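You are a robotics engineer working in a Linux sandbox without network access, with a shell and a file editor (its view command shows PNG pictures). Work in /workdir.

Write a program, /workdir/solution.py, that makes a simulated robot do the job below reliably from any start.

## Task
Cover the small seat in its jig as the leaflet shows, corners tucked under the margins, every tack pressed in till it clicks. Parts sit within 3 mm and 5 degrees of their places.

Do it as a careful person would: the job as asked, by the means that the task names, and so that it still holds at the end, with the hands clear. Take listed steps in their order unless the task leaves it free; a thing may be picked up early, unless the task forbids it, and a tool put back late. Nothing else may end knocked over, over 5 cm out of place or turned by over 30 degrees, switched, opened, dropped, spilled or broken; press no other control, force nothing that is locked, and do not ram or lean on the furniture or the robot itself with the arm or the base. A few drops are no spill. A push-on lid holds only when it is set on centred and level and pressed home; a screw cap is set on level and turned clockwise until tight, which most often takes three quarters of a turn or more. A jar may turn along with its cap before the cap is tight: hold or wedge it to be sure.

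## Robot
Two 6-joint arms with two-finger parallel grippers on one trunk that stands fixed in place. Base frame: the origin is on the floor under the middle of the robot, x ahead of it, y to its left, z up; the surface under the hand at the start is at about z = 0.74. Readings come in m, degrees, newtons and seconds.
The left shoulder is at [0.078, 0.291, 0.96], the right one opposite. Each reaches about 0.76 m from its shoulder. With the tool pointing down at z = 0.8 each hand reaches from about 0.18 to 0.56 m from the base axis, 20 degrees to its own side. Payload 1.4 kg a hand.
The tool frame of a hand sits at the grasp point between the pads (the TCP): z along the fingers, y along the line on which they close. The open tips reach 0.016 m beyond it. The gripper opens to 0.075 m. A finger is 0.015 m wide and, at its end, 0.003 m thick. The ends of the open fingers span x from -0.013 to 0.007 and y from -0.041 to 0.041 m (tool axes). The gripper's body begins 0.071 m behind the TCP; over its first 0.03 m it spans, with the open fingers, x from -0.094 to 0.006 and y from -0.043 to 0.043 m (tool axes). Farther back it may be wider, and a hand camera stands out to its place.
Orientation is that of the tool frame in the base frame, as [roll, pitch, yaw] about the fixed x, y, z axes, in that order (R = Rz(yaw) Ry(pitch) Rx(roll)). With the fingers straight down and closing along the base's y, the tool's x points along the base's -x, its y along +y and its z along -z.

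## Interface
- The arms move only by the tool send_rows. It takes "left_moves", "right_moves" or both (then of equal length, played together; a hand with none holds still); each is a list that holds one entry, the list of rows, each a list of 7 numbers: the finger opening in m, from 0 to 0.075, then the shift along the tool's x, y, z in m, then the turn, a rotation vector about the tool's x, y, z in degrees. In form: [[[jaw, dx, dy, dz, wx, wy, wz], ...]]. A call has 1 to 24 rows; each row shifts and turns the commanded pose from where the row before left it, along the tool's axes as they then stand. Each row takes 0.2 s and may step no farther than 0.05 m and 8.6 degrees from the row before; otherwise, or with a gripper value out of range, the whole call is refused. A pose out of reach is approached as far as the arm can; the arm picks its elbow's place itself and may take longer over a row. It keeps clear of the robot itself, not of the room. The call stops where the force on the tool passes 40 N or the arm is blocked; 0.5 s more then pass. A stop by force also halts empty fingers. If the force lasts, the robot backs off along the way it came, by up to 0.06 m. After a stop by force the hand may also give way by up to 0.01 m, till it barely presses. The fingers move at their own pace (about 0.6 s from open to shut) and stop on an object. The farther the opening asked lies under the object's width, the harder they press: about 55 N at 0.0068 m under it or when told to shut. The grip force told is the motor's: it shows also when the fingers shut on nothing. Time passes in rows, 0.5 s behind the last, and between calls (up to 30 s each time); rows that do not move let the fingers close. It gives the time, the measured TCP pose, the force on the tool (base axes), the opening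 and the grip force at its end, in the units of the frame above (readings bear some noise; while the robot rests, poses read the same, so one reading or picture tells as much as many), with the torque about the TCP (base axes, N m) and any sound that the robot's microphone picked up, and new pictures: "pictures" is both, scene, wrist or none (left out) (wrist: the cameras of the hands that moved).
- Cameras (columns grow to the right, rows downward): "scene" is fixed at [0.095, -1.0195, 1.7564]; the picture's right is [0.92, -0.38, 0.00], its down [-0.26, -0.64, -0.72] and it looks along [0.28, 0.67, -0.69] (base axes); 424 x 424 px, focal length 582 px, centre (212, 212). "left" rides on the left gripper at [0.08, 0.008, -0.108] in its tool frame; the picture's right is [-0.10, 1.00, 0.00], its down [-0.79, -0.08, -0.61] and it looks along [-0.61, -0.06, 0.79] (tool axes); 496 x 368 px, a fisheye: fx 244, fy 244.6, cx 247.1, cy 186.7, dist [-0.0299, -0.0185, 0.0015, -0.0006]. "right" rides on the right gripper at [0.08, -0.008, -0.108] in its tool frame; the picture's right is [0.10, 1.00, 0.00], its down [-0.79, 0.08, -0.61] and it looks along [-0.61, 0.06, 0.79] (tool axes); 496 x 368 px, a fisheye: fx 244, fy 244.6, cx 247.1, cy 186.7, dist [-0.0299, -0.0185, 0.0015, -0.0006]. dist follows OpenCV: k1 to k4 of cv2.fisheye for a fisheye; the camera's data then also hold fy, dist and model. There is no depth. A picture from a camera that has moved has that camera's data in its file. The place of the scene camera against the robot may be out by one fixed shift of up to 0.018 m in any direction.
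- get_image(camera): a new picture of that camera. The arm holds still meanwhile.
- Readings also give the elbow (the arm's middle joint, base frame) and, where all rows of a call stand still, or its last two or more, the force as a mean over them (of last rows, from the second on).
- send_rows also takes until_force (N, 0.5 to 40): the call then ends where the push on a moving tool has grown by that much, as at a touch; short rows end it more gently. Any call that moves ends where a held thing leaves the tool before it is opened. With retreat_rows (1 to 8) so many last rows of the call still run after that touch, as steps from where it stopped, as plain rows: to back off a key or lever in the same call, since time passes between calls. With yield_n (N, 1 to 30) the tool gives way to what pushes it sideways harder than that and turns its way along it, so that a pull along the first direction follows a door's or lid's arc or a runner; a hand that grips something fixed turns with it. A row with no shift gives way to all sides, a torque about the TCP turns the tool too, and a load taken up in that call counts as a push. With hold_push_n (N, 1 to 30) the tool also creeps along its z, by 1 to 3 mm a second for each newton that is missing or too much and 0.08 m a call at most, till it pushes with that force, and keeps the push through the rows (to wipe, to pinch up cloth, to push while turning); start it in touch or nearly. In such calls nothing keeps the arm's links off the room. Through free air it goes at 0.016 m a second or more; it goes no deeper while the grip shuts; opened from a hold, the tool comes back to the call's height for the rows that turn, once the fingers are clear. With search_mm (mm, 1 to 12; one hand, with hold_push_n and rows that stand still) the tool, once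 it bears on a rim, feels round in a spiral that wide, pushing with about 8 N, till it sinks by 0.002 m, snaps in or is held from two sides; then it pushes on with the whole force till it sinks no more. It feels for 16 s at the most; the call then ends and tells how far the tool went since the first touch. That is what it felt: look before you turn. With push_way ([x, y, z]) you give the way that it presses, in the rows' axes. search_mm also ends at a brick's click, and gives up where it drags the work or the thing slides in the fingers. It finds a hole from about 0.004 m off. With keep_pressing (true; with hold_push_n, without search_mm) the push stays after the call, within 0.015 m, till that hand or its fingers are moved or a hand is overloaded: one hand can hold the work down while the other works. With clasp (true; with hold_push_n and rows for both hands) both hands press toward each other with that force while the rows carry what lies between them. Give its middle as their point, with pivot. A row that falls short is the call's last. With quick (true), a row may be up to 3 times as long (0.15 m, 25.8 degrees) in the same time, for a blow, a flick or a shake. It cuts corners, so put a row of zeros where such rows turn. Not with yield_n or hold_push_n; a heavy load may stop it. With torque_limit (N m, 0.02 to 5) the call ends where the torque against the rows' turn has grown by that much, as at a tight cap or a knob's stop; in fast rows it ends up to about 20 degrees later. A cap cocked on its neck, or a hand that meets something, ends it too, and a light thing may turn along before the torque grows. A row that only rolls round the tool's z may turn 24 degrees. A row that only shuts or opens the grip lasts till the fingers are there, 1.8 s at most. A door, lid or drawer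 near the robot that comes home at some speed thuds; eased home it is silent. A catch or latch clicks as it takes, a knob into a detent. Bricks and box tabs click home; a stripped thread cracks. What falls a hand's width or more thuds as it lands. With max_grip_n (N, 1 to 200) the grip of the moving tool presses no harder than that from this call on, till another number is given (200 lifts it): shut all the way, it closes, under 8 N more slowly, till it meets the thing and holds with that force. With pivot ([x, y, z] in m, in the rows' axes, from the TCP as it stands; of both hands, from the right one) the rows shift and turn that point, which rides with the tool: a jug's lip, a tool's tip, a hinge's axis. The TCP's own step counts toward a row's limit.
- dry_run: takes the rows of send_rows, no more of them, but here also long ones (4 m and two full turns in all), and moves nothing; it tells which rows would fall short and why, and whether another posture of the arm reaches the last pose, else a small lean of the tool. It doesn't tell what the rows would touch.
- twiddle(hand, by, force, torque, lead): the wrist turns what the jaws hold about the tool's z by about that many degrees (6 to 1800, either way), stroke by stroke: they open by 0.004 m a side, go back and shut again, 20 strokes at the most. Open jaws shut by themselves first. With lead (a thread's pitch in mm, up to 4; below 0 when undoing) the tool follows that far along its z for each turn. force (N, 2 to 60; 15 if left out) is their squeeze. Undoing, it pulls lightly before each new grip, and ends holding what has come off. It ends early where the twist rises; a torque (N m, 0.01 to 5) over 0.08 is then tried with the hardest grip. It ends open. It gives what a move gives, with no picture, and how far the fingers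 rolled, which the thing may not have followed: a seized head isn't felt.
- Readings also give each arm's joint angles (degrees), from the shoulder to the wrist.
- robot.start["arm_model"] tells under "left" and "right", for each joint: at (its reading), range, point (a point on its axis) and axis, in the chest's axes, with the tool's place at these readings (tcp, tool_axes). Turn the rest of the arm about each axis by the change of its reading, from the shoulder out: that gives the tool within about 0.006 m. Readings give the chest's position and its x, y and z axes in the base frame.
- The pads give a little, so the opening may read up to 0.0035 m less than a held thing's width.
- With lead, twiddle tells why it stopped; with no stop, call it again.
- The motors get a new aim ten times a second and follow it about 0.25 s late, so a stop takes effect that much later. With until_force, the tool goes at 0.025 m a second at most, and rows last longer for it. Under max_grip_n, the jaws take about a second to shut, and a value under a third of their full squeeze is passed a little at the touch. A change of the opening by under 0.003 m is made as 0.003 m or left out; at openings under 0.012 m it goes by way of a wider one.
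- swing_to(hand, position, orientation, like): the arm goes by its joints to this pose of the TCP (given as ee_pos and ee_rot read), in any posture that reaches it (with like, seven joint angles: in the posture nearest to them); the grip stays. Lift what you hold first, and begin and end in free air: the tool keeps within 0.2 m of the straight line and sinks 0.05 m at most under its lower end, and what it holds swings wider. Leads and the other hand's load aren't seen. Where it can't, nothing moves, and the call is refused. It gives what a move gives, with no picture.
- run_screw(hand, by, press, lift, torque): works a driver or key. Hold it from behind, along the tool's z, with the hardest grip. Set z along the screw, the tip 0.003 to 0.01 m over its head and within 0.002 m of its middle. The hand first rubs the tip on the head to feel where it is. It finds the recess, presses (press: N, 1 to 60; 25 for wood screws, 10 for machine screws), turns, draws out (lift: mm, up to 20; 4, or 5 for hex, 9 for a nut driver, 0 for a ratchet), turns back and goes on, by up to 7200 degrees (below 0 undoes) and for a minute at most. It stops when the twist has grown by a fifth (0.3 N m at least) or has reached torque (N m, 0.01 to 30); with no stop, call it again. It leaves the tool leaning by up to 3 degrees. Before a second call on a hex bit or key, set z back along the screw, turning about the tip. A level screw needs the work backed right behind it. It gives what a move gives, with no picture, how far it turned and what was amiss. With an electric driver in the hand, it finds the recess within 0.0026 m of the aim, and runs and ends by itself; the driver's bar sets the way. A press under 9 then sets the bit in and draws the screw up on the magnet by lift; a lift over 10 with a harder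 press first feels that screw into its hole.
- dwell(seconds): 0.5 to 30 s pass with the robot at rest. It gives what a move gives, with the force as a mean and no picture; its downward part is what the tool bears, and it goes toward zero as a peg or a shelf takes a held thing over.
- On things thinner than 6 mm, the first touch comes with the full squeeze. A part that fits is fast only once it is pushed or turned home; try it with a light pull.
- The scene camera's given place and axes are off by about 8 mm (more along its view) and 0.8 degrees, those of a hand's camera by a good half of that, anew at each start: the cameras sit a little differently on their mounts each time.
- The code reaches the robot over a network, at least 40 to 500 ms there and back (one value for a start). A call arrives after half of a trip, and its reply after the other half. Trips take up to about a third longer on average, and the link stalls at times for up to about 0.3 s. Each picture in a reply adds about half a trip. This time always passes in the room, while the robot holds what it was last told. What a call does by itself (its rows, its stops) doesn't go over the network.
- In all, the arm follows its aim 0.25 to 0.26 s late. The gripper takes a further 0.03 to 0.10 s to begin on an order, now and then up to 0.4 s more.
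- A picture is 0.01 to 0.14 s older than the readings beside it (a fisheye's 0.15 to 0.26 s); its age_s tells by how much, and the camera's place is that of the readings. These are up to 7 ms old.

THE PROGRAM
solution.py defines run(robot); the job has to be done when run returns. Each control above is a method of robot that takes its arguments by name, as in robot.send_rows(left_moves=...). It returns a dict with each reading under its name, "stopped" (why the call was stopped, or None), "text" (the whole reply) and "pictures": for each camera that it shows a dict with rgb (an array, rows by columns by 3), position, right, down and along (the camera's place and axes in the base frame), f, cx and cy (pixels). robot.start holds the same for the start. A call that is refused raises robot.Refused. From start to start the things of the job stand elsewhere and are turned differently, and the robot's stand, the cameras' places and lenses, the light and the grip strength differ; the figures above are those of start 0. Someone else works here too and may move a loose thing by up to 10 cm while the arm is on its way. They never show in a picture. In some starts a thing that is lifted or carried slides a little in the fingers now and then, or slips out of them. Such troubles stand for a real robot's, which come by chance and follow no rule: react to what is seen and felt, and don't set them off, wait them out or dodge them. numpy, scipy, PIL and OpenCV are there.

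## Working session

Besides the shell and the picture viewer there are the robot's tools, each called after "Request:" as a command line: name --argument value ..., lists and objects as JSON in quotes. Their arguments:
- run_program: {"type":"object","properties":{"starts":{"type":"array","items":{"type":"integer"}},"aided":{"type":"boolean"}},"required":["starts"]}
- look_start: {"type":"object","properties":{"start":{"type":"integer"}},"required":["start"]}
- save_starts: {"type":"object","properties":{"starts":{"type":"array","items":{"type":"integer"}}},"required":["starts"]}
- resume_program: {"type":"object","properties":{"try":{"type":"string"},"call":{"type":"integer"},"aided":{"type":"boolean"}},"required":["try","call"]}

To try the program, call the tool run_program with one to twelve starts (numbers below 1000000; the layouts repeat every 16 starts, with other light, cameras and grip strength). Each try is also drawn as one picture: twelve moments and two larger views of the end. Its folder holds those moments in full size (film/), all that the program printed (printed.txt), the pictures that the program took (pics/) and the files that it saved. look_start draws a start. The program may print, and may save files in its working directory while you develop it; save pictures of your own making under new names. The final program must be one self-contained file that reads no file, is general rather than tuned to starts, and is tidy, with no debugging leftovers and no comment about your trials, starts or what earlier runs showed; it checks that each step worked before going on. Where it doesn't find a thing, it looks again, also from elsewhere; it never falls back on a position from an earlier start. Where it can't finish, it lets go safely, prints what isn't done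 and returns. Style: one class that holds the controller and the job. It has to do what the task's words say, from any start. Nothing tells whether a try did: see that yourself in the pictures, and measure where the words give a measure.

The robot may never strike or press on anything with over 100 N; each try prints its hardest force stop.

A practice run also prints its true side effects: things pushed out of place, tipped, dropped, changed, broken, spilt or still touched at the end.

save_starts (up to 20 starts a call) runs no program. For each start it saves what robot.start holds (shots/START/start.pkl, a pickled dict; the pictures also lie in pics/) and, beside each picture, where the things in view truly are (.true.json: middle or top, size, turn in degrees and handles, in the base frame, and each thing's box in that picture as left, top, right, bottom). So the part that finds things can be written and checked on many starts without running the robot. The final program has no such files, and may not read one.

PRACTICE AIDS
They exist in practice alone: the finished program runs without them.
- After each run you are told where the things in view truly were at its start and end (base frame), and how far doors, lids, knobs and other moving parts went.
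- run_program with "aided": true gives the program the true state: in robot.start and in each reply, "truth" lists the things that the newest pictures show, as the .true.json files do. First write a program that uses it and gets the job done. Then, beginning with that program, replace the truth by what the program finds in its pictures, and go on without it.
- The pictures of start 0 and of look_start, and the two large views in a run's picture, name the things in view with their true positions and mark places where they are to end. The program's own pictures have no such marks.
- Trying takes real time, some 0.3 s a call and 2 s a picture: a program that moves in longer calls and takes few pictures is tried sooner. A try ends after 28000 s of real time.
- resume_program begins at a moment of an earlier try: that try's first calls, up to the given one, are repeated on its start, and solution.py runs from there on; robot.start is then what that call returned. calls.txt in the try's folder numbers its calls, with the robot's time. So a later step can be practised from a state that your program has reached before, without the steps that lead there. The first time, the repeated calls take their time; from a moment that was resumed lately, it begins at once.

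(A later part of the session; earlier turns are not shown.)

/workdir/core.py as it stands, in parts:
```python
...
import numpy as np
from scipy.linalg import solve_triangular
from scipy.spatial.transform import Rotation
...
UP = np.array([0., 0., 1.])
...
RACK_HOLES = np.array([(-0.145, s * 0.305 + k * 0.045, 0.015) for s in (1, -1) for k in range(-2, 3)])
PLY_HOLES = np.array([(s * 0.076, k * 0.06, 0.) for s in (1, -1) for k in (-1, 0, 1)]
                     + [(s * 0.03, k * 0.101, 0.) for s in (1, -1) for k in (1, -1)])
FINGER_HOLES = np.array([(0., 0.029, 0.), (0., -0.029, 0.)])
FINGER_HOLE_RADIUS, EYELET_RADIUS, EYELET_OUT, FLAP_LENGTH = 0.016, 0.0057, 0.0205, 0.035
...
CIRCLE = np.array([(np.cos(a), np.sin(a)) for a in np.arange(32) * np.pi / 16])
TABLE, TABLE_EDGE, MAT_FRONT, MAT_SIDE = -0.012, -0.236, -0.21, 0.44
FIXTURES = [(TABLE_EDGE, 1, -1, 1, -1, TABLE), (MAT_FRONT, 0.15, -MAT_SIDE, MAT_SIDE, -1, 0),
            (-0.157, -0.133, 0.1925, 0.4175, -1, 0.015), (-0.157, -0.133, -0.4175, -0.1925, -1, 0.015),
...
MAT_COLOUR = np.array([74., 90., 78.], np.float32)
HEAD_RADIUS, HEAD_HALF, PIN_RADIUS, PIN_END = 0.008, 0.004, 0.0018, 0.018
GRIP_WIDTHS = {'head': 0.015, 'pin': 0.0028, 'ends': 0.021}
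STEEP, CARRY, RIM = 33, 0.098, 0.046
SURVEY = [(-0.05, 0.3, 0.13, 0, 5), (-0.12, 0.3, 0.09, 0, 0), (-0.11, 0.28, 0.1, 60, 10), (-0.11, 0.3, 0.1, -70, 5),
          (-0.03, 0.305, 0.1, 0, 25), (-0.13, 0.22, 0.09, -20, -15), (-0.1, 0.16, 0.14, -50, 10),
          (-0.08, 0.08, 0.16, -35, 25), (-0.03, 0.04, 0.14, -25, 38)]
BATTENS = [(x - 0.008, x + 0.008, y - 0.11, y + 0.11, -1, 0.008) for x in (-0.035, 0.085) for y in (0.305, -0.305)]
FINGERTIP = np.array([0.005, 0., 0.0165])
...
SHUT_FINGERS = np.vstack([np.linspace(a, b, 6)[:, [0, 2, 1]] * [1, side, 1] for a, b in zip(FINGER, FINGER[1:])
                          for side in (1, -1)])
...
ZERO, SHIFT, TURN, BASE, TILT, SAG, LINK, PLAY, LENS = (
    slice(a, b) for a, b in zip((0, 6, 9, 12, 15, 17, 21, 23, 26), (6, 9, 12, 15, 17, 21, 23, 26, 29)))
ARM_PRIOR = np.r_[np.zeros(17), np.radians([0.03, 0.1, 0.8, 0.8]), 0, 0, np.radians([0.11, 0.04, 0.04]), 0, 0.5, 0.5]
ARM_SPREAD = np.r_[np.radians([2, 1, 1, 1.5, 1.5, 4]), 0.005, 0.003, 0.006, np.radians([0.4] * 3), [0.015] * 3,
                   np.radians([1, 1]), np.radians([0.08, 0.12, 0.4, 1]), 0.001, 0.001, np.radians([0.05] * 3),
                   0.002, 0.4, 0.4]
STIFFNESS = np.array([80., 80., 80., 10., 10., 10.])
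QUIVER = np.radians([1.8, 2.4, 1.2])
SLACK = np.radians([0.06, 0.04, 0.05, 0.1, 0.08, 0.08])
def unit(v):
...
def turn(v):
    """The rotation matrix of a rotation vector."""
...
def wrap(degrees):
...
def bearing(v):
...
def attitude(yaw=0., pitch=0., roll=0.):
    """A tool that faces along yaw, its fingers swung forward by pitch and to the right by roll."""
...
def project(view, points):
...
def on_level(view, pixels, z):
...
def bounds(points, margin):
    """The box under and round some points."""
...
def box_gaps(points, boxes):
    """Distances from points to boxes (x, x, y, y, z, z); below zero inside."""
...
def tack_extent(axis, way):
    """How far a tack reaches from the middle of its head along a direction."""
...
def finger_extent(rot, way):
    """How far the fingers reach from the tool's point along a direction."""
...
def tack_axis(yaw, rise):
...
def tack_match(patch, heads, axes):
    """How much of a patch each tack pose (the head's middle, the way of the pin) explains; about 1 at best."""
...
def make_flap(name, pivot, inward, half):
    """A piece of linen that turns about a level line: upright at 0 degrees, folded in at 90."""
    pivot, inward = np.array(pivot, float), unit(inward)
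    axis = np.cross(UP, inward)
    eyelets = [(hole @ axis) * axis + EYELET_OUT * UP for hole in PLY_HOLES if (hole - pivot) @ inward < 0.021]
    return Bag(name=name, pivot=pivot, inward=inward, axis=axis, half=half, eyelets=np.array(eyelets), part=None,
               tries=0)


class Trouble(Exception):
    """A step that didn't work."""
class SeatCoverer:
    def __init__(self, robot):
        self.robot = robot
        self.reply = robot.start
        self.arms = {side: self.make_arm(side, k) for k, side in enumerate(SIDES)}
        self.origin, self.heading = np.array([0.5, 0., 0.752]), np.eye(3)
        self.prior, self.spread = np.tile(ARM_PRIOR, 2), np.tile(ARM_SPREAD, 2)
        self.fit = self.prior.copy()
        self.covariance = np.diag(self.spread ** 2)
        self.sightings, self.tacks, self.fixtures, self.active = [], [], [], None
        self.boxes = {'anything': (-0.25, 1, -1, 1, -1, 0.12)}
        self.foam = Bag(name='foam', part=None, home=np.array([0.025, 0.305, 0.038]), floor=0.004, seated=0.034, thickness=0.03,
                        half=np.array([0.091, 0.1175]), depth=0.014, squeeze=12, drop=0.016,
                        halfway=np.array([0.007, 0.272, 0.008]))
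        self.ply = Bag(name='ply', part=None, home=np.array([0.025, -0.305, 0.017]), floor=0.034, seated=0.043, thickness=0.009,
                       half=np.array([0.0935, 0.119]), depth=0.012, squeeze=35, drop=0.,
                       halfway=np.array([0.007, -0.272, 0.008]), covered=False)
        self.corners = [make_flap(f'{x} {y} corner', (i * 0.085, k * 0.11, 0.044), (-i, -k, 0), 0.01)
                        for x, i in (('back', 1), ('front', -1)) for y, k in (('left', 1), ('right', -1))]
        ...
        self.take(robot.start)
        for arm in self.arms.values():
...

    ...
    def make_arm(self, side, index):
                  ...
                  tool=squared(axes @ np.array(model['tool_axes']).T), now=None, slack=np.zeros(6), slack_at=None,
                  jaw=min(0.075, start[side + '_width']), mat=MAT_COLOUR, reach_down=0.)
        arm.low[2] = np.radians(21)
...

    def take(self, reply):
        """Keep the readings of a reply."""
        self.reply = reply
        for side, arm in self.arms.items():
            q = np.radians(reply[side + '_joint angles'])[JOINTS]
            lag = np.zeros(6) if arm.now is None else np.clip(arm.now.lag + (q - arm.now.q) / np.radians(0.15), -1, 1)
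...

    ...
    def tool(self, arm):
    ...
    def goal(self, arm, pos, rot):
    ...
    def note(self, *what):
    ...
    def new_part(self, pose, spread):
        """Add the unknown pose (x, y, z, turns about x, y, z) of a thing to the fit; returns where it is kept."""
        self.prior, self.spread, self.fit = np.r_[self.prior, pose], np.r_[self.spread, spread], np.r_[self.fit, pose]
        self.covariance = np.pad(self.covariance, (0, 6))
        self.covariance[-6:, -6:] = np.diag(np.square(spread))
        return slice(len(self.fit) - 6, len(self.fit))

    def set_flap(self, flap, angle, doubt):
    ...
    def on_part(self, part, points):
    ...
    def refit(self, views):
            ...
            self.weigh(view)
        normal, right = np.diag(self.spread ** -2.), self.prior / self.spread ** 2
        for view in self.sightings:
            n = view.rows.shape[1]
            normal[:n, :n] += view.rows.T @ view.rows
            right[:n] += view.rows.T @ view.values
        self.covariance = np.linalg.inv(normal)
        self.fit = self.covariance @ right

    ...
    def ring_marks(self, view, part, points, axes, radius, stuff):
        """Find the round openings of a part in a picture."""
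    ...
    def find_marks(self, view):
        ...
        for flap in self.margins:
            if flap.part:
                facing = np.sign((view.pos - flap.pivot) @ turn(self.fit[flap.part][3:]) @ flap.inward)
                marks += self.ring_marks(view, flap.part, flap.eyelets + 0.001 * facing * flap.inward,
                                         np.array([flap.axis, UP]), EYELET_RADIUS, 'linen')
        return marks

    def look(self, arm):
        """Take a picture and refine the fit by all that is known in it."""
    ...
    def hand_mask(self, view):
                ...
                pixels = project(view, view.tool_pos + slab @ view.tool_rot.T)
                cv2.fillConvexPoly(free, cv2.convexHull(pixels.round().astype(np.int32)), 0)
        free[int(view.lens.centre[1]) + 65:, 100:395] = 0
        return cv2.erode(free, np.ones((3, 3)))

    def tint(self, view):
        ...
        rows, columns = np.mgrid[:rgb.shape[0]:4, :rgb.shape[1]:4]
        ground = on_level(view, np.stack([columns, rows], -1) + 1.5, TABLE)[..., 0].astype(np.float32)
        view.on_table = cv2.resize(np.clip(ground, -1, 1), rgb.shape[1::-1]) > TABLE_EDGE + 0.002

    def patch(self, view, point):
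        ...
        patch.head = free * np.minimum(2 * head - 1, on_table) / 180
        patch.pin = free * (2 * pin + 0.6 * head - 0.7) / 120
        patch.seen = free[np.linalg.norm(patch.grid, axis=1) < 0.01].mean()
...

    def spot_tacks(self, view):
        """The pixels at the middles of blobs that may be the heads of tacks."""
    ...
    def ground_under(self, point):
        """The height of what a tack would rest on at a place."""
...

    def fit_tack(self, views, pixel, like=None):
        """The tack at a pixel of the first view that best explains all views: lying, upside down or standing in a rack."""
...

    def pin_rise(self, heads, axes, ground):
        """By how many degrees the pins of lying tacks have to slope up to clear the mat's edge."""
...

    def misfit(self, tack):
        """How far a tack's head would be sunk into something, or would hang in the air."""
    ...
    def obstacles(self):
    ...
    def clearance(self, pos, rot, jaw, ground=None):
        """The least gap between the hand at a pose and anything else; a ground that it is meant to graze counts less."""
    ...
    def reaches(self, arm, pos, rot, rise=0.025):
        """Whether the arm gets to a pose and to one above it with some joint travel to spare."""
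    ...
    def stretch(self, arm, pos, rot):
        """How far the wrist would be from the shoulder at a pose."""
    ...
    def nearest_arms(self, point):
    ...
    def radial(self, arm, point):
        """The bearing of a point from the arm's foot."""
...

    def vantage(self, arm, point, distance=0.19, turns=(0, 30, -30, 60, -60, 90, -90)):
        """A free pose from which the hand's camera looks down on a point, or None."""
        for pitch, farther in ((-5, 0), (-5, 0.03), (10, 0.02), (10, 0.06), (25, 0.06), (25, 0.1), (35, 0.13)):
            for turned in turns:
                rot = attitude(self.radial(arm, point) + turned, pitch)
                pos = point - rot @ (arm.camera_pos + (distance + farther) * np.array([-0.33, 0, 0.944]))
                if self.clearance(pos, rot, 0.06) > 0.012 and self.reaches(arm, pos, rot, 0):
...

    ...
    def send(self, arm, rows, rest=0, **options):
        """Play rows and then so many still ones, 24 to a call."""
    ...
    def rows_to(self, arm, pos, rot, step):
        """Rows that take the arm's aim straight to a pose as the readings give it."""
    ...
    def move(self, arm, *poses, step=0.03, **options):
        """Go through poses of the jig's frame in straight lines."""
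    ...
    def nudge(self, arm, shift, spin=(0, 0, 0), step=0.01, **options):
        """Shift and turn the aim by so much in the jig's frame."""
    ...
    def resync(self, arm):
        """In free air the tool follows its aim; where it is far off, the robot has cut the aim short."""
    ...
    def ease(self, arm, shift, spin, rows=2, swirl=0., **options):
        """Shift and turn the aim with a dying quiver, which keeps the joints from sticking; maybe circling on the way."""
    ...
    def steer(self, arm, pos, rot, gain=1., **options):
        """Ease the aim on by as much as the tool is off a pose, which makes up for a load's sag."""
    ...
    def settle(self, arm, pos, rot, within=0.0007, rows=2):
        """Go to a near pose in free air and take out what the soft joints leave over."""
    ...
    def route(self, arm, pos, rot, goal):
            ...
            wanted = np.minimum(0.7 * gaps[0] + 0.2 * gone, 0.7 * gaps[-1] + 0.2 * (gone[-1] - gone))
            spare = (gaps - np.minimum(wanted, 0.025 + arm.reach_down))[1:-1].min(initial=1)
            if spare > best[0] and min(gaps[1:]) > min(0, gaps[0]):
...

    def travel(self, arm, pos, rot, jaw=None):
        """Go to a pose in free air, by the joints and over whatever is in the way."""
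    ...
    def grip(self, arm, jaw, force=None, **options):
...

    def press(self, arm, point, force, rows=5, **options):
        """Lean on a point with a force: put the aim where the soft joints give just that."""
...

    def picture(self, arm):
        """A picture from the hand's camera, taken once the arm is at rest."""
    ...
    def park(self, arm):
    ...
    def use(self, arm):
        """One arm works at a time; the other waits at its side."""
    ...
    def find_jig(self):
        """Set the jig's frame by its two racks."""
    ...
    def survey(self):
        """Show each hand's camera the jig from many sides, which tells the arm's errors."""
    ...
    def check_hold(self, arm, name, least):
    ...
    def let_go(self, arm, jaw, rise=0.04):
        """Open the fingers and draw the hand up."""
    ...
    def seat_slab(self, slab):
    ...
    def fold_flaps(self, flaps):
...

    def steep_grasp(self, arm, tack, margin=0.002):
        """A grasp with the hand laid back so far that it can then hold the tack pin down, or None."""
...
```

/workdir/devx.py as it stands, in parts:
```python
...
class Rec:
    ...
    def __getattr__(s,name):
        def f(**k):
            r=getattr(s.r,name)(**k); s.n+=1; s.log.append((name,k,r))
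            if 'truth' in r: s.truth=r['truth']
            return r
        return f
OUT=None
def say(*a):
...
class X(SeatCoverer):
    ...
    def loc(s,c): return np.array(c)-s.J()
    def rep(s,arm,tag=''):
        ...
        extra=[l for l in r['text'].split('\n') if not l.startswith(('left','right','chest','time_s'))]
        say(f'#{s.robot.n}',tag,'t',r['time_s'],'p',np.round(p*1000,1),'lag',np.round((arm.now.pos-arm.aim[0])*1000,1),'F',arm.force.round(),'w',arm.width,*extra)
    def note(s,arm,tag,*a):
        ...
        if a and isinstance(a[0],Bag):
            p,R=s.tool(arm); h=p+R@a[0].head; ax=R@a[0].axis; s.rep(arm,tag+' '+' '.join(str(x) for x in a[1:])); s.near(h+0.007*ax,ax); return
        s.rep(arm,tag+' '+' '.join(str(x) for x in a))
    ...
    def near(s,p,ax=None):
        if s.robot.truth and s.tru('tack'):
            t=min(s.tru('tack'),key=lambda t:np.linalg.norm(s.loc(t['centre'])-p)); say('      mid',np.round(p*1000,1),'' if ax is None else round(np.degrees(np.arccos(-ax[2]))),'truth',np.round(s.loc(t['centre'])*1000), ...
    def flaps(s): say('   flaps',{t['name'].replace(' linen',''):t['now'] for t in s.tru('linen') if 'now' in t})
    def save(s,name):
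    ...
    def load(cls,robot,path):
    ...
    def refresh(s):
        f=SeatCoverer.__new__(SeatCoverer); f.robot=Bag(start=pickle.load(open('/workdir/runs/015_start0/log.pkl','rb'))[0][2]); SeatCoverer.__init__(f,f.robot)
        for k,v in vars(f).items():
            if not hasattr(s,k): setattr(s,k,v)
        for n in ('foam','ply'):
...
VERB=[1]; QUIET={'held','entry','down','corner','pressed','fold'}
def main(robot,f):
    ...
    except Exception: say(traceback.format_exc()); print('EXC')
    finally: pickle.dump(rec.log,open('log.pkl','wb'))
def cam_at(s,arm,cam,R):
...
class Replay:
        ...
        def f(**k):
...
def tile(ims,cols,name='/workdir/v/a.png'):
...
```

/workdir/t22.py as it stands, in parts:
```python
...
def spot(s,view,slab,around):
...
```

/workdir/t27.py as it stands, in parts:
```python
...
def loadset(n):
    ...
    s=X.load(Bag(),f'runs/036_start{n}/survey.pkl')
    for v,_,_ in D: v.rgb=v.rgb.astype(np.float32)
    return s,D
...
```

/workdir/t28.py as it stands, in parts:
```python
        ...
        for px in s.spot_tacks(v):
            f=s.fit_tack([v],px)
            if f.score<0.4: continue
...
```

View /workdir/v/a.png

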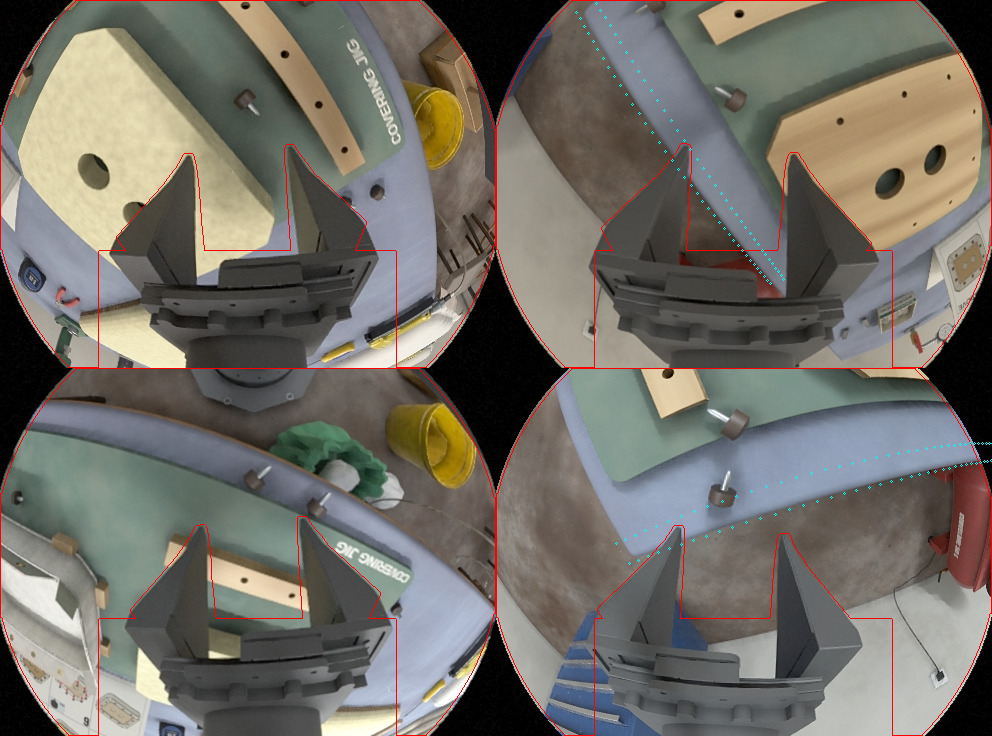

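```bash
cd /workdir && cp core.py old_core6.py && python3 - <<'E'
s=open('core.py').read()
def rep(a,b,n=1):
    global s
    assert s.count(a)==n,(a,s.count(a))
    s=s.replace(a,b)
rep("TABLE, TABLE_EDGE, MAT_FRONT, MAT_SIDE = -0.012, -0.236, -0.21, 0.44\nFIXTURES = [(TABLE_EDGE, 1, -1, 1, -1, TABLE),",
    "TABLE, TABLE_EDGE, TABLE_END, MAT_FRONT, MAT_BACK, MAT_SIDE = -0.012, -0.236, -0.495, -0.21, 0.15, 0.44\nFIXTURES = [(TABLE_EDGE, 1, TABLE_END, 1, -1, TABLE),")
rep("(MAT_FRONT, 0.15, -MAT_SIDE","(MAT_FRONT, MAT_BACK, -MAT_SIDE")
rep("STEEP, CARRY, RIM = 33, 0.098, 0.046\n","STEEP, CARRY, RIM, TACK_TOP = 33, 0.098, 0.046, 0.058\n"
    "TACK_GROUNDS = [(-0.14, 0.09), (-0.14, 0.27), (-0.14, 0.44), (0.02, 0.42), (0.02, 0.22), (0., 0.04), (-0.1, 0.57)]\n")
rep("""        self.covariance = np.diag(self.spread ** 2)
        self.sightings, self.tacks, self.fixtures, self.active = [], [], [], None
""","""        self.covariance, self.sureness = np.diag(spread ** 2), np.diag(spread ** -2.)
        self.sightings, self.tacks, self.fixtures, self.sounds, self.active = [], [], [], [], None
        self.holes = ['empty'] * len(PLY_HOLES)
""")
rep("self.prior, self.spread = np.tile(ARM_PRIOR, 2), np.tile(ARM_SPREAD, 2)","self.prior, spread = np.tile(ARM_PRIOR, 2), np.tile(ARM_SPREAD, 2)")
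rep("mat=MAT_COLOUR, reach_down=0.)","mat=MAT_COLOUR, held=None)")
rep("0.025 + arm.reach_down","0.025 + 0.01 * (arm.held is not None)")
rep("""        self.reply = reply
        for side""","""        self.reply = reply
        self.sounds.append(str(reply.get('heard')))
        for side""")
rep("""        self.prior, self.spread, self.fit = np.r_[self.prior, pose], np.r_[self.spread, spread], np.r_[self.fit, pose]
        self.covariance = np.pad(self.covariance, (0, 6))
        self.covariance[-6:, -6:] = np.diag(np.square(spread))
        return slice(len(self.fit) - 6, len(self.fit))
""","""        self.prior, self.fit = np.r_[self.prior, pose], np.r_[self.fit, pose]
        self.covariance = block_diag(self.covariance, np.diag(np.square(spread)))
        self.sureness = block_diag(self.sureness, np.diag(1 / np.square(spread)))
        return slice(len(self.fit) - 6, len(self.fit))

    def loosen(self):
        \"\"\"Allow for the jig, and the ply in it, having been shoved a little since the last picture.\"\"\"
        ways = np.zeros((len(self.fit), 5))
        for arm in self.arms.values():
            foot = self.heading.T @ (arm.points[0] - self.origin)
            ways[arm.params][BASE, :3] = np.c_[0.0012 * np.eye(3)[:, :2], 0.002 * np.cross(UP, foot)]
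            ways[arm.params][ZERO.start, 2] = 0.002 * arm.axes[0, 2]
        if self.ply.part and self.ply.covered:
            ways[self.ply.part][:2, 3:] = 0.0004 * np.eye(2)
        self.covariance = self.covariance + ways @ ways.T
        self.prior, self.sureness, self.sightings = self.fit.copy(), np.linalg.inv(self.covariance), []
""")
rep("from scipy.linalg import solve_triangular","from scipy.linalg import block_diag, solve_triangular")
rep("normal, right = np.diag(self.spread ** -2.), self.prior / self.spread ** 2\n","normal, right = self.sureness.copy(), np.zeros(len(self.fit))\n")
rep("right[:n] += view.rows.T @ view.values","right[:n] += view.rows.T @ (view.values - view.rows @ self.prior[:n])")
rep("self.fit = self.covariance @ right","self.fit = self.prior + self.covariance @ right")
rep("""            if flap.part:
                facing = np.sign((view.pos - flap.pivot) @ turn(self.fit[flap.part][3:]) @ flap.inward)
                marks += self.ring_marks(view, flap.part, flap.eyelets + 0.001 * facing * flap.inward,
                                         np.array([flap.axis, UP]), EYELET_RADIUS, 'linen')
""","""            empty = [eyelet for eyelet, hole in zip(flap.eyelets, flap.holes) if self.holes[hole] == 'empty']
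            if flap.part and empty:
                facing = np.sign((view.pos - flap.pivot) @ turn(self.fit[flap.part][3:]) @ flap.inward)
                marks += self.ring_marks(view, flap.part, empty + 0.001 * facing * flap.inward,
                                         np.array([flap.axis, UP]), EYELET_RADIUS, 'linen')
""")
rep("""    eyelets = [(hole @ axis) * axis + EYELET_OUT * UP for hole in PLY_HOLES if (hole - pivot) @ inward < 0.021]
    return Bag(name=name, pivot=pivot, inward=inward, axis=axis, half=half, eyelets=np.array(eyelets), part=None,
               tries=0)""","""    holes = np.flatnonzero((PLY_HOLES - pivot) @ inward < 0.021)
    eyelets = np.outer(PLY_HOLES[holes] @ axis, axis) + EYELET_OUT * UP
    return Bag(name=name, pivot=pivot, inward=inward, axis=axis, half=half, holes=holes, eyelets=eyelets, part=None,
               tries=0)""")
rep("""                cv2.fillConvexPoly(free, cv2.convexHull(pixels.round().astype(np.int32)), 0)
""","""                cv2.fillConvexPoly(free, cv2.convexHull(pixels.round().astype(np.int32)), 0)
            root = view.tool_pos + view.tool_rot @ [0.004, side * (view.width / 2 + 0.018), -0.052]
            cv2.circle(free, tuple(int(v) for v in project(view, root)), 26, 0, -1)
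""")
rep("""        ground = on_level(view, np.stack([columns, rows], -1) + 1.5, TABLE)[..., 0].astype(np.float32)
        view.on_table = cv2.resize(np.clip(ground, -1, 1), rgb.shape[1::-1]) > TABLE_EDGE + 0.002
""","""        x, y, _ = np.moveaxis(on_level(view, np.stack([columns, rows], -1) + 1.5, TABLE), -1, 0)
        inside = np.clip(np.minimum(x - TABLE_EDGE, y - TABLE_END), -1, 1).astype(np.float32)
        view.on_table = cv2.resize(inside, rgb.shape[1::-1]) > 0.002
""")
rep("""        patch.pin = free * (2 * pin + 0.6 * head - 0.7) / 120""","""        patch.pin = free * (2 * pin + 0.9 * head - 0.7) / 120""")
i=s.index("    def fit_tack(self"); j=s.index("    def pin_rise(")
s=s[:i]+'''    def fit_tack(self, view, pixel, like=None):
        """The tack at a pixel that best explains a picture: lying, upside down or standing in a rack."""
        best = Bag(score=0.)
        for ground in (0., TABLE, RACK_HOLES[0, 2], RIM) if like is None else (like.ground,):
            start = on_level(view, pixel, ground + 0.006)
            if like is None and ground not in [self.ground_under(start + np.r_[0.007 * way, 0]) for way in CIRCLE[::4]]:
                continue
            patch = self.patch(view, start)
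            if patch.seen < 0.3:
                continue

            def place(poses):
                rise = np.radians(poses[:, 3])
                height = ground + HEAD_RADIUS * np.abs(np.cos(rise)) + HEAD_HALF * np.abs(np.sin(rise))
                heads = start + np.c_[poses[:, :2], 0 * rise] + np.outer((height - start[2]) / patch.ray[2], patch.ray)
                return heads, tack_axis(poses[:, 2], poses[:, 3])

            kinds = [[(0, 0, yaw, 0) for yaw in range(0, 360, 15)], [(0, 0, 0, 90)]]
            if like is not None:
                kinds = [[(0, 0, bearing(like.axis), np.degrees(np.arcsin(like.axis[2])).round())]]
            elif np.linalg.norm(RACK_HOLES[:, :2] - start[:2], axis=1).min() < 0.006 and ground == RACK_HOLES[0, 2]:
                kinds = [[(0, 0, 0, -90)]]
            for poses in kinds:
                poses = np.array(poses, float)
                pose = poses[tack_match(patch, *place(poses)).argmax()]
                steps = np.diag([0.002, 0.002, 10, 10])[:2 if abs(pose[3]) > 80 else 3]
                for _ in range(16):
                    poses = pose + np.vstack([0 * pose, steps, -steps])
                    if len(steps) > 2 and like is None:
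                        poses[:, 3] = self.pin_rise(*place(poses), ground)
                    scores = tack_match(patch, *place(poses))
                    pose, steps = poses[scores.argmax()], steps * (0.5 if scores.argmax() == 0 else 1)
                    if steps[0, 0] < 0.0001:
                        break
                head, axis = (values[0] for values in place(pose[None]))
                tack = Bag(head=head, axis=axis, ground=ground, score=scores.max() + 0.1 * (pose[3] < -80), tries=0)
                if axis[2] > -0.9 and like is None:
                    tack.score -= 100 * self.misfit(tack)
                if tack.score > best.score:
                    best = tack
        return best

'''+s[j:]
i=s.index("    def steep_grasp(self")
s=s[:i]+'''    def steep_grasp(self, arm, tack):
        """A grasp from which the hand can go on to hold the tack pin down over the seat, or None."""
        if tack.axis[2] < -0.9:
            grasps = [grasp for grasp in self.grasps(tack) if grasp.pitch > 45]
            grasps.sort(key=lambda grasp: abs(wrap(grasp.yaw - self.radial(arm, tack.head))) / 60 - grasp.merit)
            return next((grasp for grasp in grasps if self.reaches(arm, grasp.pos, grasp.rot)), None)
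        if abs(tack.axis[2]) > 0.1 or tack.ground > 0:
            return None
        rot = attitude(bearing(-tack.axis), -STEEP)
        pos = tack.head + tack.axis * (0.0055 - finger_extent(rot, tack.axis))
        pos[2] = tack.ground + 0.0015 + finger_extent(rot, -UP)
        if self.clearance(pos, rot, 0.027, tack.ground) > 0.002 and self.reaches(arm, pos, rot):
            return Bag(kind='head', pos=pos, rot=rot, jaw=0.027)
        return None

    def lay_bys(self, arm, start):
        """Free places on the mat, the handiest first, where a tack would lie right for the arm's steep grasp."""
        spots = [np.array([x, y, HEAD_RADIUS]) for x in (-0.16, -0.18, -0.09) for y in np.arange(-0.39, 0.4, 0.03)]
        spots.sort(key=lambda spot: np.linalg.norm(spot) + 0.5 * np.linalg.norm(spot - start) + 0.1 * (spot[0] < -0.17))
        for head in spots:
            near = min([np.linalg.norm(tack.head - head) for tack in self.tacks], default=1)
            if near < 0.04 or box_gaps(head[None], self.obstacles()[2:]).min() < 0.022:
                continue
            for yaw in (90, -90, 65, -65, 115, -115, 140, -140, 180):
                if all(self.steep_grasp(arm, Bag(head=head + [shift, 0, 0], axis=tack_axis(yaw + turned, 0), ground=0.))
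                       for shift, turned in ((0.005, 7), (-0.005, -7), (0.005, -7), (-0.005, 7))):
                    yield Bag(head=head, axis=tack_axis(yaw, 0), ground=0., tries=0)

    def lay_pose(self, arm, held, place, margin=0.0025):
        """The tool's pose that lays a held tack on its side at a place, or None."""
        for pitch, rise in sorted(((pitch, np.degrees(np.arcsin((attitude(0, pitch) @ held.axis)[2])))
                                   for pitch in (0, 15, -15, 30, -30, 40, 47)), key=lambda pair: abs(pair[1]) // 5):
            if not -15 < rise < 22:
                continue
            rot = attitude(bearing(place.axis) - bearing(attitude(0, pitch) @ held.axis), pitch)
            pos = place.head - rot @ held.head
            pos[2] = 0.001 + max(tack_extent(rot @ held.axis, -UP) - (rot @ held.head)[2], finger_extent(rot, -UP))
            if self.clearance(pos, rot, 0.034, 0.) > margin and self.reaches(arm, pos, rot):
                return pos, rot
        return None

    def note_tacks(self, view, place):
        """Renew the list of loose tacks by a picture; it is trusted most round the place that it is aimed at."""
        taken = [self.hole_place(index) for index, state in enumerate(self.holes) if state != 'empty']
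        taken += list(self.on_part(self.ply.part, FINGER_HOLES))
        seen = [self.fit_tack(view, pixel) for pixel in self.spot_tacks(view)]
        seen = [tack for tack in seen if tack.score > 0.6 and tack.head[0] < MAT_BACK
                and np.linalg.norm((taken - tack.head)[:, :2], axis=1).min() > 0.014]
        for tack in seen:
            tack.tries = max([old.tries for old in self.tacks if np.linalg.norm(old.head - tack.head) < 0.018], default=0)
        self.tacks = seen + [old for old in self.tacks
                             if all(np.linalg.norm(old.head - tack.head) > 0.018 for tack in seen)
                             and (np.linalg.norm((old.head - place)[:2]) > 0.05 or self.patch(view, old.head).seen < 0.8)]

    def view_ground(self, place, distance, turned=0):
        """Look down on a place for tacks; False if neither arm can."""
        arms = self.nearest_arms(place + [0, 0.06 if self.active.side == 'left' else -0.06, 0])
        for arm in arms:
            pose = self.vantage(arm, place, distance, turned)
            if pose is not None:
                self.use(arm)
                self.travel(arm, *pose, jaw=0.06)
                self.note_tacks(self.look(arm), place)
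                return True
        return False

    def seek_tacks(self, times):
        """Look over the front of the table; from the second time on farther afield and from other sides."""
        for side in (-1, 1) if self.active.side == 'right' else (1, -1):
            for x, y in TACK_GROUNDS if times else TACK_GROUNDS[:3]:
                if side * y > TABLE_END:
                    self.view_ground(np.array([x, side * y, 0.]), 0.23, side * (0, 0, 45, -45)[times % 4])

    def inspect(self, tack):
        """Look closely at a tack; from further sides unless it is plain how it lies."""
        last = None
        for turned in np.roll([0, 60, -60], -int(tack.tries > 1) * int(tack.tries)):
            self.view_ground(tack.head, 0.17, turned)
            place = tack.head
            tack = min(self.tacks, key=lambda other: np.linalg.norm(other.head - place), default=None)
            if tack is None or np.linalg.norm(tack.head - place) > 0.03:
                raise Trouble('a tack isn\\'t where it was')
            self.note(self.active, 'inspect', tack, round(tack.score, 2), round(bearing(tack.axis)))
            plain = tack.score > 0.9 and abs(tack.axis[2]) < 0.1 and np.linalg.norm(tack.head - place) < 0.02
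            if plain or last is not None and last.axis @ tack.axis > 0.98:
                return tack
            last = tack
        raise Trouble('it isn\\'t clear how a tack lies')

    def take_tack(self, arm, tack, grasp):
        """Take a tack and note its pose in the tool's axes."""
        self.use(arm)
        self.travel(arm, grasp.pos + 0.025 * UP, grasp.rot, jaw=grasp.jaw)
        view = self.look(arm)
        again = self.fit_tack(view, project(view, tack.head), like=tack)
        if again.score < 0.45 or np.linalg.norm(again.head - tack.head) > 0.006:
            raise Trouble('a tack has moved')
        self.note(arm, 'again', again, grasp.kind, round(again.score, 2), np.round((again.head - tack.head) * 1000, 1))
        pos = grasp.pos + again.head - tack.head
        self.settle(arm, pos + 0.007 * UP, grasp.rot, rows=3)
        self.steer(arm, pos, grasp.rot, rows=3)
        self.grip(arm, 0., 25)
        if abs(arm.width - GRIP_WIDTHS[grasp.kind]) > 0.0017:
            raise Trouble('the fingers don\\'t get hold of a tack')
        self.tacks = [other for other in self.tacks if other is not tack]
        arm.held = held = self.in_hand(Bag(head=again.head, axis=tack.axis), *self.tool(arm))
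        held.width, held.tries = arm.width, tack.tries
        if grasp.kind != 'ends':
            held.head[1], held.axis = 0, unit(held.axis * [1, 0, 1])
        self.nudge(arm, 0.025 * UP)
        self.note(arm, 'lifted', held, np.round(held.head * 1000, 1))
        self.check_hold(arm, 'tack', held.width - 0.002)

    @staticmethod
    def in_hand(tack, pos, rot):
        return Bag(head=rot.T @ (tack.head - pos), axis=rot.T @ tack.axis)

    def lay_down(self, arm, place):
        pos, rot = self.lay_pose(arm, arm.held, place, -0.002) or (None, None)
        self.goal(arm, pos, rot)
        self.travel(arm, pos + 0.02 * UP, rot)
        self.check_hold(arm, 'tack', arm.held.width - 0.002)
        self.steer(arm, pos, rot, rows=4)
        place.tries, arm.held = arm.held.tries, None
        self.tacks.append(place)
        self.let_go(arm, arm.width + 0.012)

    def shift_tack(self, tack):
        """Lay a tack down where an arm that reaches an empty eyelet can take it steeply; returns how it then lies."""
        pin_down = Bag(head=np.array([0., 0., 0.009]), axis=attitude(0, 90 - STEEP).T @ -UP)
        users = [arm for arm in self.nearest_arms(tack.head) if self.choose_hole(arm, pin_down) is not None]
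        grasps = sorted(self.grasps(tack), key=lambda grasp: -grasp.merit)
        for user, arm in product(users, self.nearest_arms(tack.head)):
            possible = list(islice((grasp for grasp in grasps if self.reaches(arm, grasp.pos, grasp.rot)), 12))
            possible = possible[min(max(int(tack.tries) - 2, 0) * 2, len(possible) // 2):]
            places = list(islice(self.lay_bys(user, tack.head), 30 if possible else 0))
            for grasp, place in product(possible, places):
                if self.lay_pose(arm, self.in_hand(tack, grasp.pos, grasp.rot), place):
                    self.note(arm, 'shift', grasp.kind, round(grasp.yaw), grasp.pitch, round(grasp.merit, 1), place.head, round(bearing(place.axis)))
                    self.take_tack(arm, tack, grasp)
                    self.lay_down(arm, place)
                    return place
        raise Trouble('neither hand can get at a tack')

    def hole_place(self, index):
        """The mouth of an eyelet, as far over toward the hole beneath as is of use."""
        hole = self.on_part(self.ply.part, PLY_HOLES[index])
        eyelets = np.vstack([self.on_part(flap.part, flap.eyelets) for flap in self.margins])
        eyelet = eyelets[np.linalg.norm(eyelets - hole, axis=1).argmin()]
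        return np.r_[(0.6 * hole + 0.4 * eyelet)[:2], RIM + 0.001]

    def insert_pose(self, arm, held, index):
        """The tool's pose that has a held tack's point at the mouth of an eyelet, or None."""
        hole, pitch = self.hole_place(index), min(np.degrees(np.arctan2(held.axis[0], held.axis[2])), 53)
        for turned in (0, 15, -15, 30, -30, 45, -45):
            rot = attitude(self.radial(arm, hole) + turned, pitch)
            pos = hole - rot @ (held.head + PIN_END * held.axis)
            if (self.clearance(pos - 0.009 * UP, rot, 0.027, RIM) > 0.003 and self.stretch(arm, pos, rot) < 0.503
                    and self.reaches(arm, pos - 0.01 * UP, rot, 0.06)):
                return pos, rot
        return None

    def choose_hole(self, arm, held):
        """The empty eyelet that an arm should fill next: its own side and the back come first."""
        side = 1 if arm.side == 'left' else -1
        order = np.argsort(-PLY_HOLES @ [0.7, side, 0] + 0.3 * self.misses)
        return next((int(i) for i in order if self.holes[i] == 'empty' and self.insert_pose(arm, held, i)), None)

    def insert_tack(self, arm, index):
        """Stand the held tack in an eyelet, feeling round for the opening."""
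        held = arm.held
        pos, rot = self.insert_pose(arm, held, index) or (None, None)
        self.goal(arm, pos, rot)
        self.travel(arm, pos + 0.05 * UP, rot)
        self.look(arm)
        self.note(arm, 'carried', held, index)
        mouth = self.hole_place(index) - rot @ (held.head + PIN_END * held.axis)
        ahead = unit(rot[:, 2] * [1, 1, 0])
        for along, aside in FEELERS:
            self.check_hold(arm, 'tack', held.width - 0.002)
            pos = mouth + along * ahead + aside * np.cross(UP, ahead)
            self.settle(arm, pos + 0.004 * UP, rot, rows=2 if along or aside else 5)
            self.note(arm, 'over', held, np.round(self.hole_place(index) * 1000, 1))
            self.steer(arm, pos - 0.005 * UP, rot, rows=4)
            if self.tool(arm)[0][2] > pos[2] - 0.003:
                self.ease(arm, np.zeros(3), np.zeros(3), rows=10, swirl=0.002)
            if self.tool(arm)[0][2] < pos[2] - 0.003:
                self.ease(arm, -0.006 * UP, np.zeros(3), rows=6, swirl=0.001)
            self.note(arm, 'tried', held, round((pos[2] - self.tool(arm)[0][2]) * 1000, 1))
            if self.tool(arm)[0][2] < pos[2] - 0.007:
                self.holes[index], arm.held = 'standing', None
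                self.boxes[index] = bounds([np.r_[self.hole_place(index)[:2], TACK_TOP - HEAD_RADIUS]], HEAD_RADIUS)
                self.let_go(arm, 0.026, 0.025)
                return
        self.misses[index] += 1
        raise Trouble('a tack doesn\\'t go into its eyelet')

    def stand_tack(self, tack):
        """Bring a loose tack into an empty eyelet, by way of a lay-by if it lies awkwardly; returns which eyelet."""
        for _ in range(3):
            tack = self.inspect(tack)
            for arm in self.nearest_arms(tack.head):
                grasp = self.steep_grasp(arm, tack)
                index = grasp and self.choose_hole(arm, self.in_hand(tack, grasp.pos, grasp.rot))
                if index is not None:
                    self.take_tack(arm, tack, grasp)
                    self.insert_tack(arm, index)
                    return index
            tack = self.shift_tack(tack)
        raise Trouble('a tack doesn\\'t come to lie right')

    def press_plan(self, index):
        """The arm and the steepest pose that has the ends of its shut fingers on a tack's head."""
        top = np.r_[self.hole_place(index)[:2], TACK_TOP]
        ways = product(self.arms.values(), (5, 15, 22, 28, 33, 38, 43, 48, 53), (0, 20, -20))
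        for arm, pitch, turned in sorted(ways, key=lambda way: way[1] + 12 * (way[0] is not self.active)):
            rot = attitude(self.radial(arm, top) + turned, pitch)
            points = SHUT_FINGERS @ rot.T
            pos = top - points[points[:, 2] < points[:, 2].min() + 0.0003].mean(0)
            if (self.stretch(arm, pos, rot) < 0.495 and self.reaches(arm, pos - 0.01 * UP, rot, 0.045)
                    and self.clearance(pos + 0.006 * UP, rot, 0.) > 0.004 and self.clearance(pos, rot, None) > 0.006):
                self.note(arm, 'press', index, arm.side, pitch, turned)
                return arm, pos, rot
        raise Trouble('neither hand can press a tack')

    def see_standing(self, view, index):
        """The tack that a picture shows upright in an eyelet, or None."""
        like = Bag(head=np.r_[self.hole_place(index)[:2], TACK_TOP - HEAD_HALF], axis=-UP, ground=TACK_TOP - 2 * HEAD_HALF)
        tack = self.fit_tack(view, project(view, like.head), like)
        self.note(self.active, 'standing', round(tack.score, 2), tack.score and np.round((tack.head - like.head) * 1000, 1))
        return tack if tack.score > 0.6 and np.linalg.norm(tack.head - like.head) < 0.004 else None

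    def press_tack(self, index):
        """Press a standing tack till it clicks. The foam gives under a slow push, so the push is a brisk one."""
        arm, pos, rot = self.press_plan(index)
        self.use(arm)
        self.travel(arm, pos + 0.025 * UP, rot, jaw=0.)
        view = self.look(arm)
        tack = self.see_standing(view, index)
        if tack is None:
            self.holes[index] = 'empty'
            del self.boxes[index]
            self.tacks.append(Bag(head=self.hole_place(index) + HEAD_RADIUS * UP, axis=UP, ground=RIM, score=0, tries=0))
            raise Trouble('a tack doesn\\'t stand in its eyelet')
        pos[:2] += (tack.head - self.hole_place(index))[:2]
        for gap in RUN_UPS:
            self.settle(arm, pos + gap * UP, rot, within=0.0012)
            before, since = arm.aim, len(self.sounds)
            rows = self.rows_to(arm, before[0] - (0.06 + gap) * UP, before[1], 0.15)
            self.send(arm, rows + self.rows_to(arm, before[0] + 0.01 * UP, before[1], 0.15), quick=True)
            self.note(arm, 'jab', gap)
            self.loosen()
            if self.reply['stopped']:
                self.let_go(arm, 0., 0.02)
            if any('snap' in sound or 'click' in sound for sound in self.sounds[since:]):
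                self.holes[index] = 'home'
                break
        self.move(arm, (pos + 0.03 * UP, rot))
        self.look(arm)
        if self.holes[index] != 'home':
            raise Trouble('a tack doesn\\'t click')

    def recover(self):
        """After a mishap: lay down a tack that is still held, or note about where it fell, and draw the hand up."""
        arm = self.active
        held = arm.held
        self.resync(arm)
        if held is not None and arm.width > 0.0012:
            if self.tool(arm)[0][2] < 0.1:
                self.nudge(arm, 0.025 * UP)
            for place in islice(self.lay_bys(arm, self.tool(arm)[0]), 30):
                if self.lay_pose(arm, held, place):
                    return self.lay_down(arm, place)
        if held is not None:
            below = np.r_[self.tool(arm)[0][:2], 0]
            below[2] = self.ground_under(below) + HEAD_RADIUS
            self.tacks.append(Bag(head=below, axis=UP, ground=0., score=0, tries=held.tries))
        arm.held = None
        self.let_go(arm, min(arm.width + 0.01, 0.075) if arm.jaw < arm.width - 0.002 else arm.jaw, 0.025)

    def set_tacks(self):
        searches = 0
        for _ in range(70):
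            if all(state == 'home' for state in self.holes):
                return
            tacks = [tack for tack in self.tacks if tack.tries < 7]
            try:
                if self.active.held is not None:
                    self.recover()
                elif 'empty' not in self.holes:
                    self.press_tack(self.holes.index('standing'))
                elif tacks:
                    side = 1 if self.active.side == 'left' else -1
                    tack = min(tacks, key=lambda tack: tack.tries + abs(tack.head[1]) + 0.8 * (side * tack.head[1] < -0.05))
                    tack.tries += 1
                    self.press_tack(self.stand_tack(tack))
                elif searches < 6:
                    searches += 1
                    self.seek_tacks(searches - 1)
                else:
                    break
            except Trouble as trouble:
                print(f'{trouble}; going on')
                self.attempt(self.recover)
        raise Trouble(f'only {self.holes.count("home")} of the {len(self.holes)} tacks have clicked')

    @staticmethod
    def attempt(step, *arguments):
        try:
            step(*arguments)
        except Trouble as trouble:
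            print(trouble)

    # ---------------------------------------------------------------- the job

    def prepare(self):
        self.find_jig()
        self.survey()
        for slab in (self.foam, self.ply):
            self.seat_slab(slab)
        self.fold_flaps(self.corners)
        self.ply.covered = True
        self.fold_flaps(self.margins)
'''
rep("self.holes = ['empty'] * len(PLY_HOLES)","self.holes, self.misses = ['empty'] * len(PLY_HOLES), np.zeros(len(PLY_HOLES))")
rep("BATTENS = [(x","FEELERS = 0.001 * np.array([(0, 0), (2.5, 0), (-2.5, 0), (0, 2.5), (0, -2.5), (5, 0), (-5, 0)])\nRUN_UPS = (0.009, 0.014, 0.019, 0.025, 0.031)\nBATTENS = [(x")
rep("""    def vantage(self, arm, point, distance=0.19, turns=(0, 30, -30, 60, -60, 90, -90)):""","""    def vantage(self, arm, point, distance, side):""")
rep("""            for turned in turns:
                rot = attitude(self.radial(arm, point) + turned, pitch)
                pos = point - rot @ (arm.camera_pos + (distance + farther)""","""            for turned in (0, 30, -30, 60, -60, 90, -90):
                rot = attitude(self.radial(arm, point) + side + turned, pitch)
                pos = point - rot @ (arm.camera_pos + (distance + farther)""")
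i=s.index("    def press(self, arm, point"); j=s.index("    def picture(self")
s=s[:i]+s[j:]
rep("STIFFNESS = np.array([80., 80., 80., 10., 10., 10.])\n","")
open('core.py','w').write(s)

s=open('devx.py').read()
rep("""        for k,v in vars(f).items():
            if not hasattr(s,k): setattr(s,k,v)""","""        if hasattr(s,'spread'): s.sureness=np.diag(s.spread**-2.); del s.spread
        for k,v in vars(f).items():
            if not hasattr(s,k): setattr(s,k,v)
        for a,b in zip(s.corners+s.margins,f.corners+f.margins): a.holes=b.holes""")
rep("""            p,R=s.tool(arm); h=p+R@a[0].head; ax=R@a[0].axis; s.rep(arm,tag+' '+' '.join(str(x) for x in a[1:])); s.near(h+0.007*ax,ax); return""",
"""            p,R=s.tool(arm) if hasattr(a[0],'width') else (0,np.eye(3))
            h=p+R@a[0].head; ax=R@a[0].axis; s.rep(arm,tag+' '+' '.join(str(x) for x in a[1:])+s.near(h+0.007*ax,ax)); return""")
rep("""say('      mid',np.round(p*1000,1),'' if ax is None else round(np.degrees(np.arccos(-ax[2]))),'truth',np.round(s.loc(t['centre'])*1000),t['tilt'],t['yaw'])""",
"""return f" | mid {np.round(p*1000).astype(int)} {round(np.degrees(np.arccos(np.clip(-ax[2],-1,1))))} err {np.round((p-s.loc(t['centre']))*1000,1)} {t['tilt']} |"
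        return f" | mid {np.round(p*1000).astype(int)} |\"""")
rep("""say(f'#{s.robot.n}',tag,'t',r['time_s'],'p',np.round(p*1000,1),'lag',np.round((arm.now.pos-arm.aim[0])*1000,1),'F',arm.force.round(),'w',arm.width,*extra)""",
"""say(f'#{s.robot.n}',arm.side[0],tag,'t',round(r['time_s']),'p',np.round(p*1000).astype(int),'w',arm.width,*[e[:90] for e in extra if not e.startswith('stops so')])""")
rep("        if 'truth' in r: s.truth=r['truth']\n","        if 'truth' in r: s.truth=r['truth']\n            if r.get('heard') or r.get('stopped'): say(f'   !{s.n}',r.get('heard'),str(r.get('stopped'))[:100],[l for l in r['text'].split('\\n') if l.startswith('stops so')])\n")
rep("*[e[:90] for e in extra if not e.startswith('stops so')])",")")
rep("""    finally: pickle.dump(rec.log,open('log.pkl','wb'))""","""    finally: pickle.dump(rec.log,open('log.pkl','wb'))""")
open('devx.py','w').write(s)
E
sed -i 's/s.fit_tack(\[v\],/s.fit_tack(v,/' t27.py t28.py && sed -i 's/for v,_,_ in D: v.rgb=v.rgb.astype(np.float32)/for v,_,_ in D: v.rgb=v.rgb.astype(np.float32); v.free=s.hand_mask(v)/' t27.py && python3 t28.py | cut -c1-100
```

```text
18 4 wrong [-226.  144.   -8.] 180 107 0.65 0.19 6
18 8 wrong [-225.  144.   -4.] 90 107 1.17 0.21 12
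18 17 false [-105. -114.   54.] 90 1.05 0.11
18 10 [1.44, 0.8, 1.4, 1.56, 0.65, 1.21, 1.2, 1.29, 1.14, 0.95]
19 2 false [-114.   36.   54.] 90 0.68 0.19
19 2 false [-110.   40.   50.] 180 0.58 0.2
19 15 false [-113.  -27.   54.] 90 0.75 0.13
19 15 false [-47. 182.   4.] 180 0.97 0.33
19 19 false [  -7. -257.    8.] 90 0.87 0.29
19 23 wrong [-182. -330.    8.] 90 91 0.81 0.17 5
19 10 [1.12, 1.37, 1.29, 1.32, 0.93, 1.28, 0.82, 1.31, 1.2, 0.96]
20 12 wrong [-225.  263.   -4.] 90 103 1.01 0.19 10
20 20 wrong [-220. -124.   -8.] 180 91 0.93 0.24 4
20 22 wrong [-223. -316.   -4.] 90 180 1.26 0.22 6
20 24 false [  37. -271.    8.] 90 0.77 0.33
20 24 false [  37. -329.    8.] 90 0.87 0.32
20 25 wrong [-224. -316.   -4.] 90 180 1.1 0.17 6
20 10 [1.4, 1.17, 1.38, 1.02, 1.01, 1.13, 1.22, 1.24, 1.47, 1.47]
21 0 false [-46. 414.   8.] 90 0.93 0.26
21 10 wrong [-52. 453.  -4.] 90 91 0.63 0.23 11
21 12 false [213. 471.  -4.] 90 0.84 0.3
21 22 wrong [-220. -165.   -4.] 90 180 1.14 0.23 7
21 24 wrong [-167. -327.    4.] 180 91 0.77 0.16 6
21 25 false [  31. -325.    8.] 90 0.86 0.23
21 10 [0.82, 1.21, 1.0, 1.22, 0.75, 1.1, 1.17, 1.18, 1.33, 1.05]
26 18 false [-179. -452.   -4.] 90 1.14 0.28
26 19 false [  14. -161.    4.] 180 0.64 0.33
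26 20 wrong [-187. -438.    8.] 90 91 0.6 0.19 7
26 10 [0.78, 1.03, 0.78, 1.43, 1.19, 1.13, 1.05, 1.21, 1.12, 1.13]
32 5 wrong [-223.   57.   -4.] 90 180 1.13 0.23 7
32 7 wrong [-178.  412.    4.] 180 91 0.8 0.22 4
32 8 wrong [-179.  410.    8.] 90 91 0.82 0.22 6
32 16 false [  43. -276.    8.] 90 0.59 0.32
32 18 wrong [-223.   56.   -4.] 90 180 0.96 0.22 7
32 19 wrong [-223.   56.   -4.] 90 180 1.14 0.21 8
32 10 [1.05, 1.18, 1.24, 0.79, 1.35, 1.19, 1.25, 1.14, 1.29, 1.36]
```

```bash
cd /workdir && python3 - <<'E'
s=open('core.py').read()
def rep(a,b,n=1):
    global s
    assert s.count(a)==n,(a,s.count(a))
    s=s.replace(a,b)
rep('''"""Look down on a place for tacks; False if neither arm can."""''','''"""Look down on a place for tacks; returns the picture, or None if neither arm gets there."""''')
rep("""                self.note_tacks(self.look(arm), place)
                return True
        return False
""","""                view = self.look(arm)
                self.note_tacks(view, place)
                return view
        return None
""")
rep("""            self.view_ground(tack.head, 0.17, turned)
            place = tack.head
""","""            place = tack.head
            view = self.view_ground(place, 0.17, turned)
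            if view is None:
                continue
""")
rep("""plain = tack.score > 0.9 and abs(tack.axis[2]) < 0.1 and np.linalg.norm(tack.head - place) < 0.02""",
"""plain = tack.score > 0.9 and abs(tack.axis[2]) < 0.1 and unit(view.pos - tack.head)[2] > 0.9""")
open('core.py','w').write(s)
E
cat > solution.py <<'E'
import sys; sys.path.insert(0,'/workdir')
from devx import *
def job(r):
    n=open('/workdir/ck.txt').read().strip()
    s=X.load(r,n); VERB[0]=0
    s.loosen()
    try: s.set_tacks()
    finally: say(s.holes); s.save('end')
    s.park(s.active)
def run(robot): main(robot,job)
E
echo /workdir/runs/025_start0/folded.pkl > ck.txt
```

```text
(no output)
```

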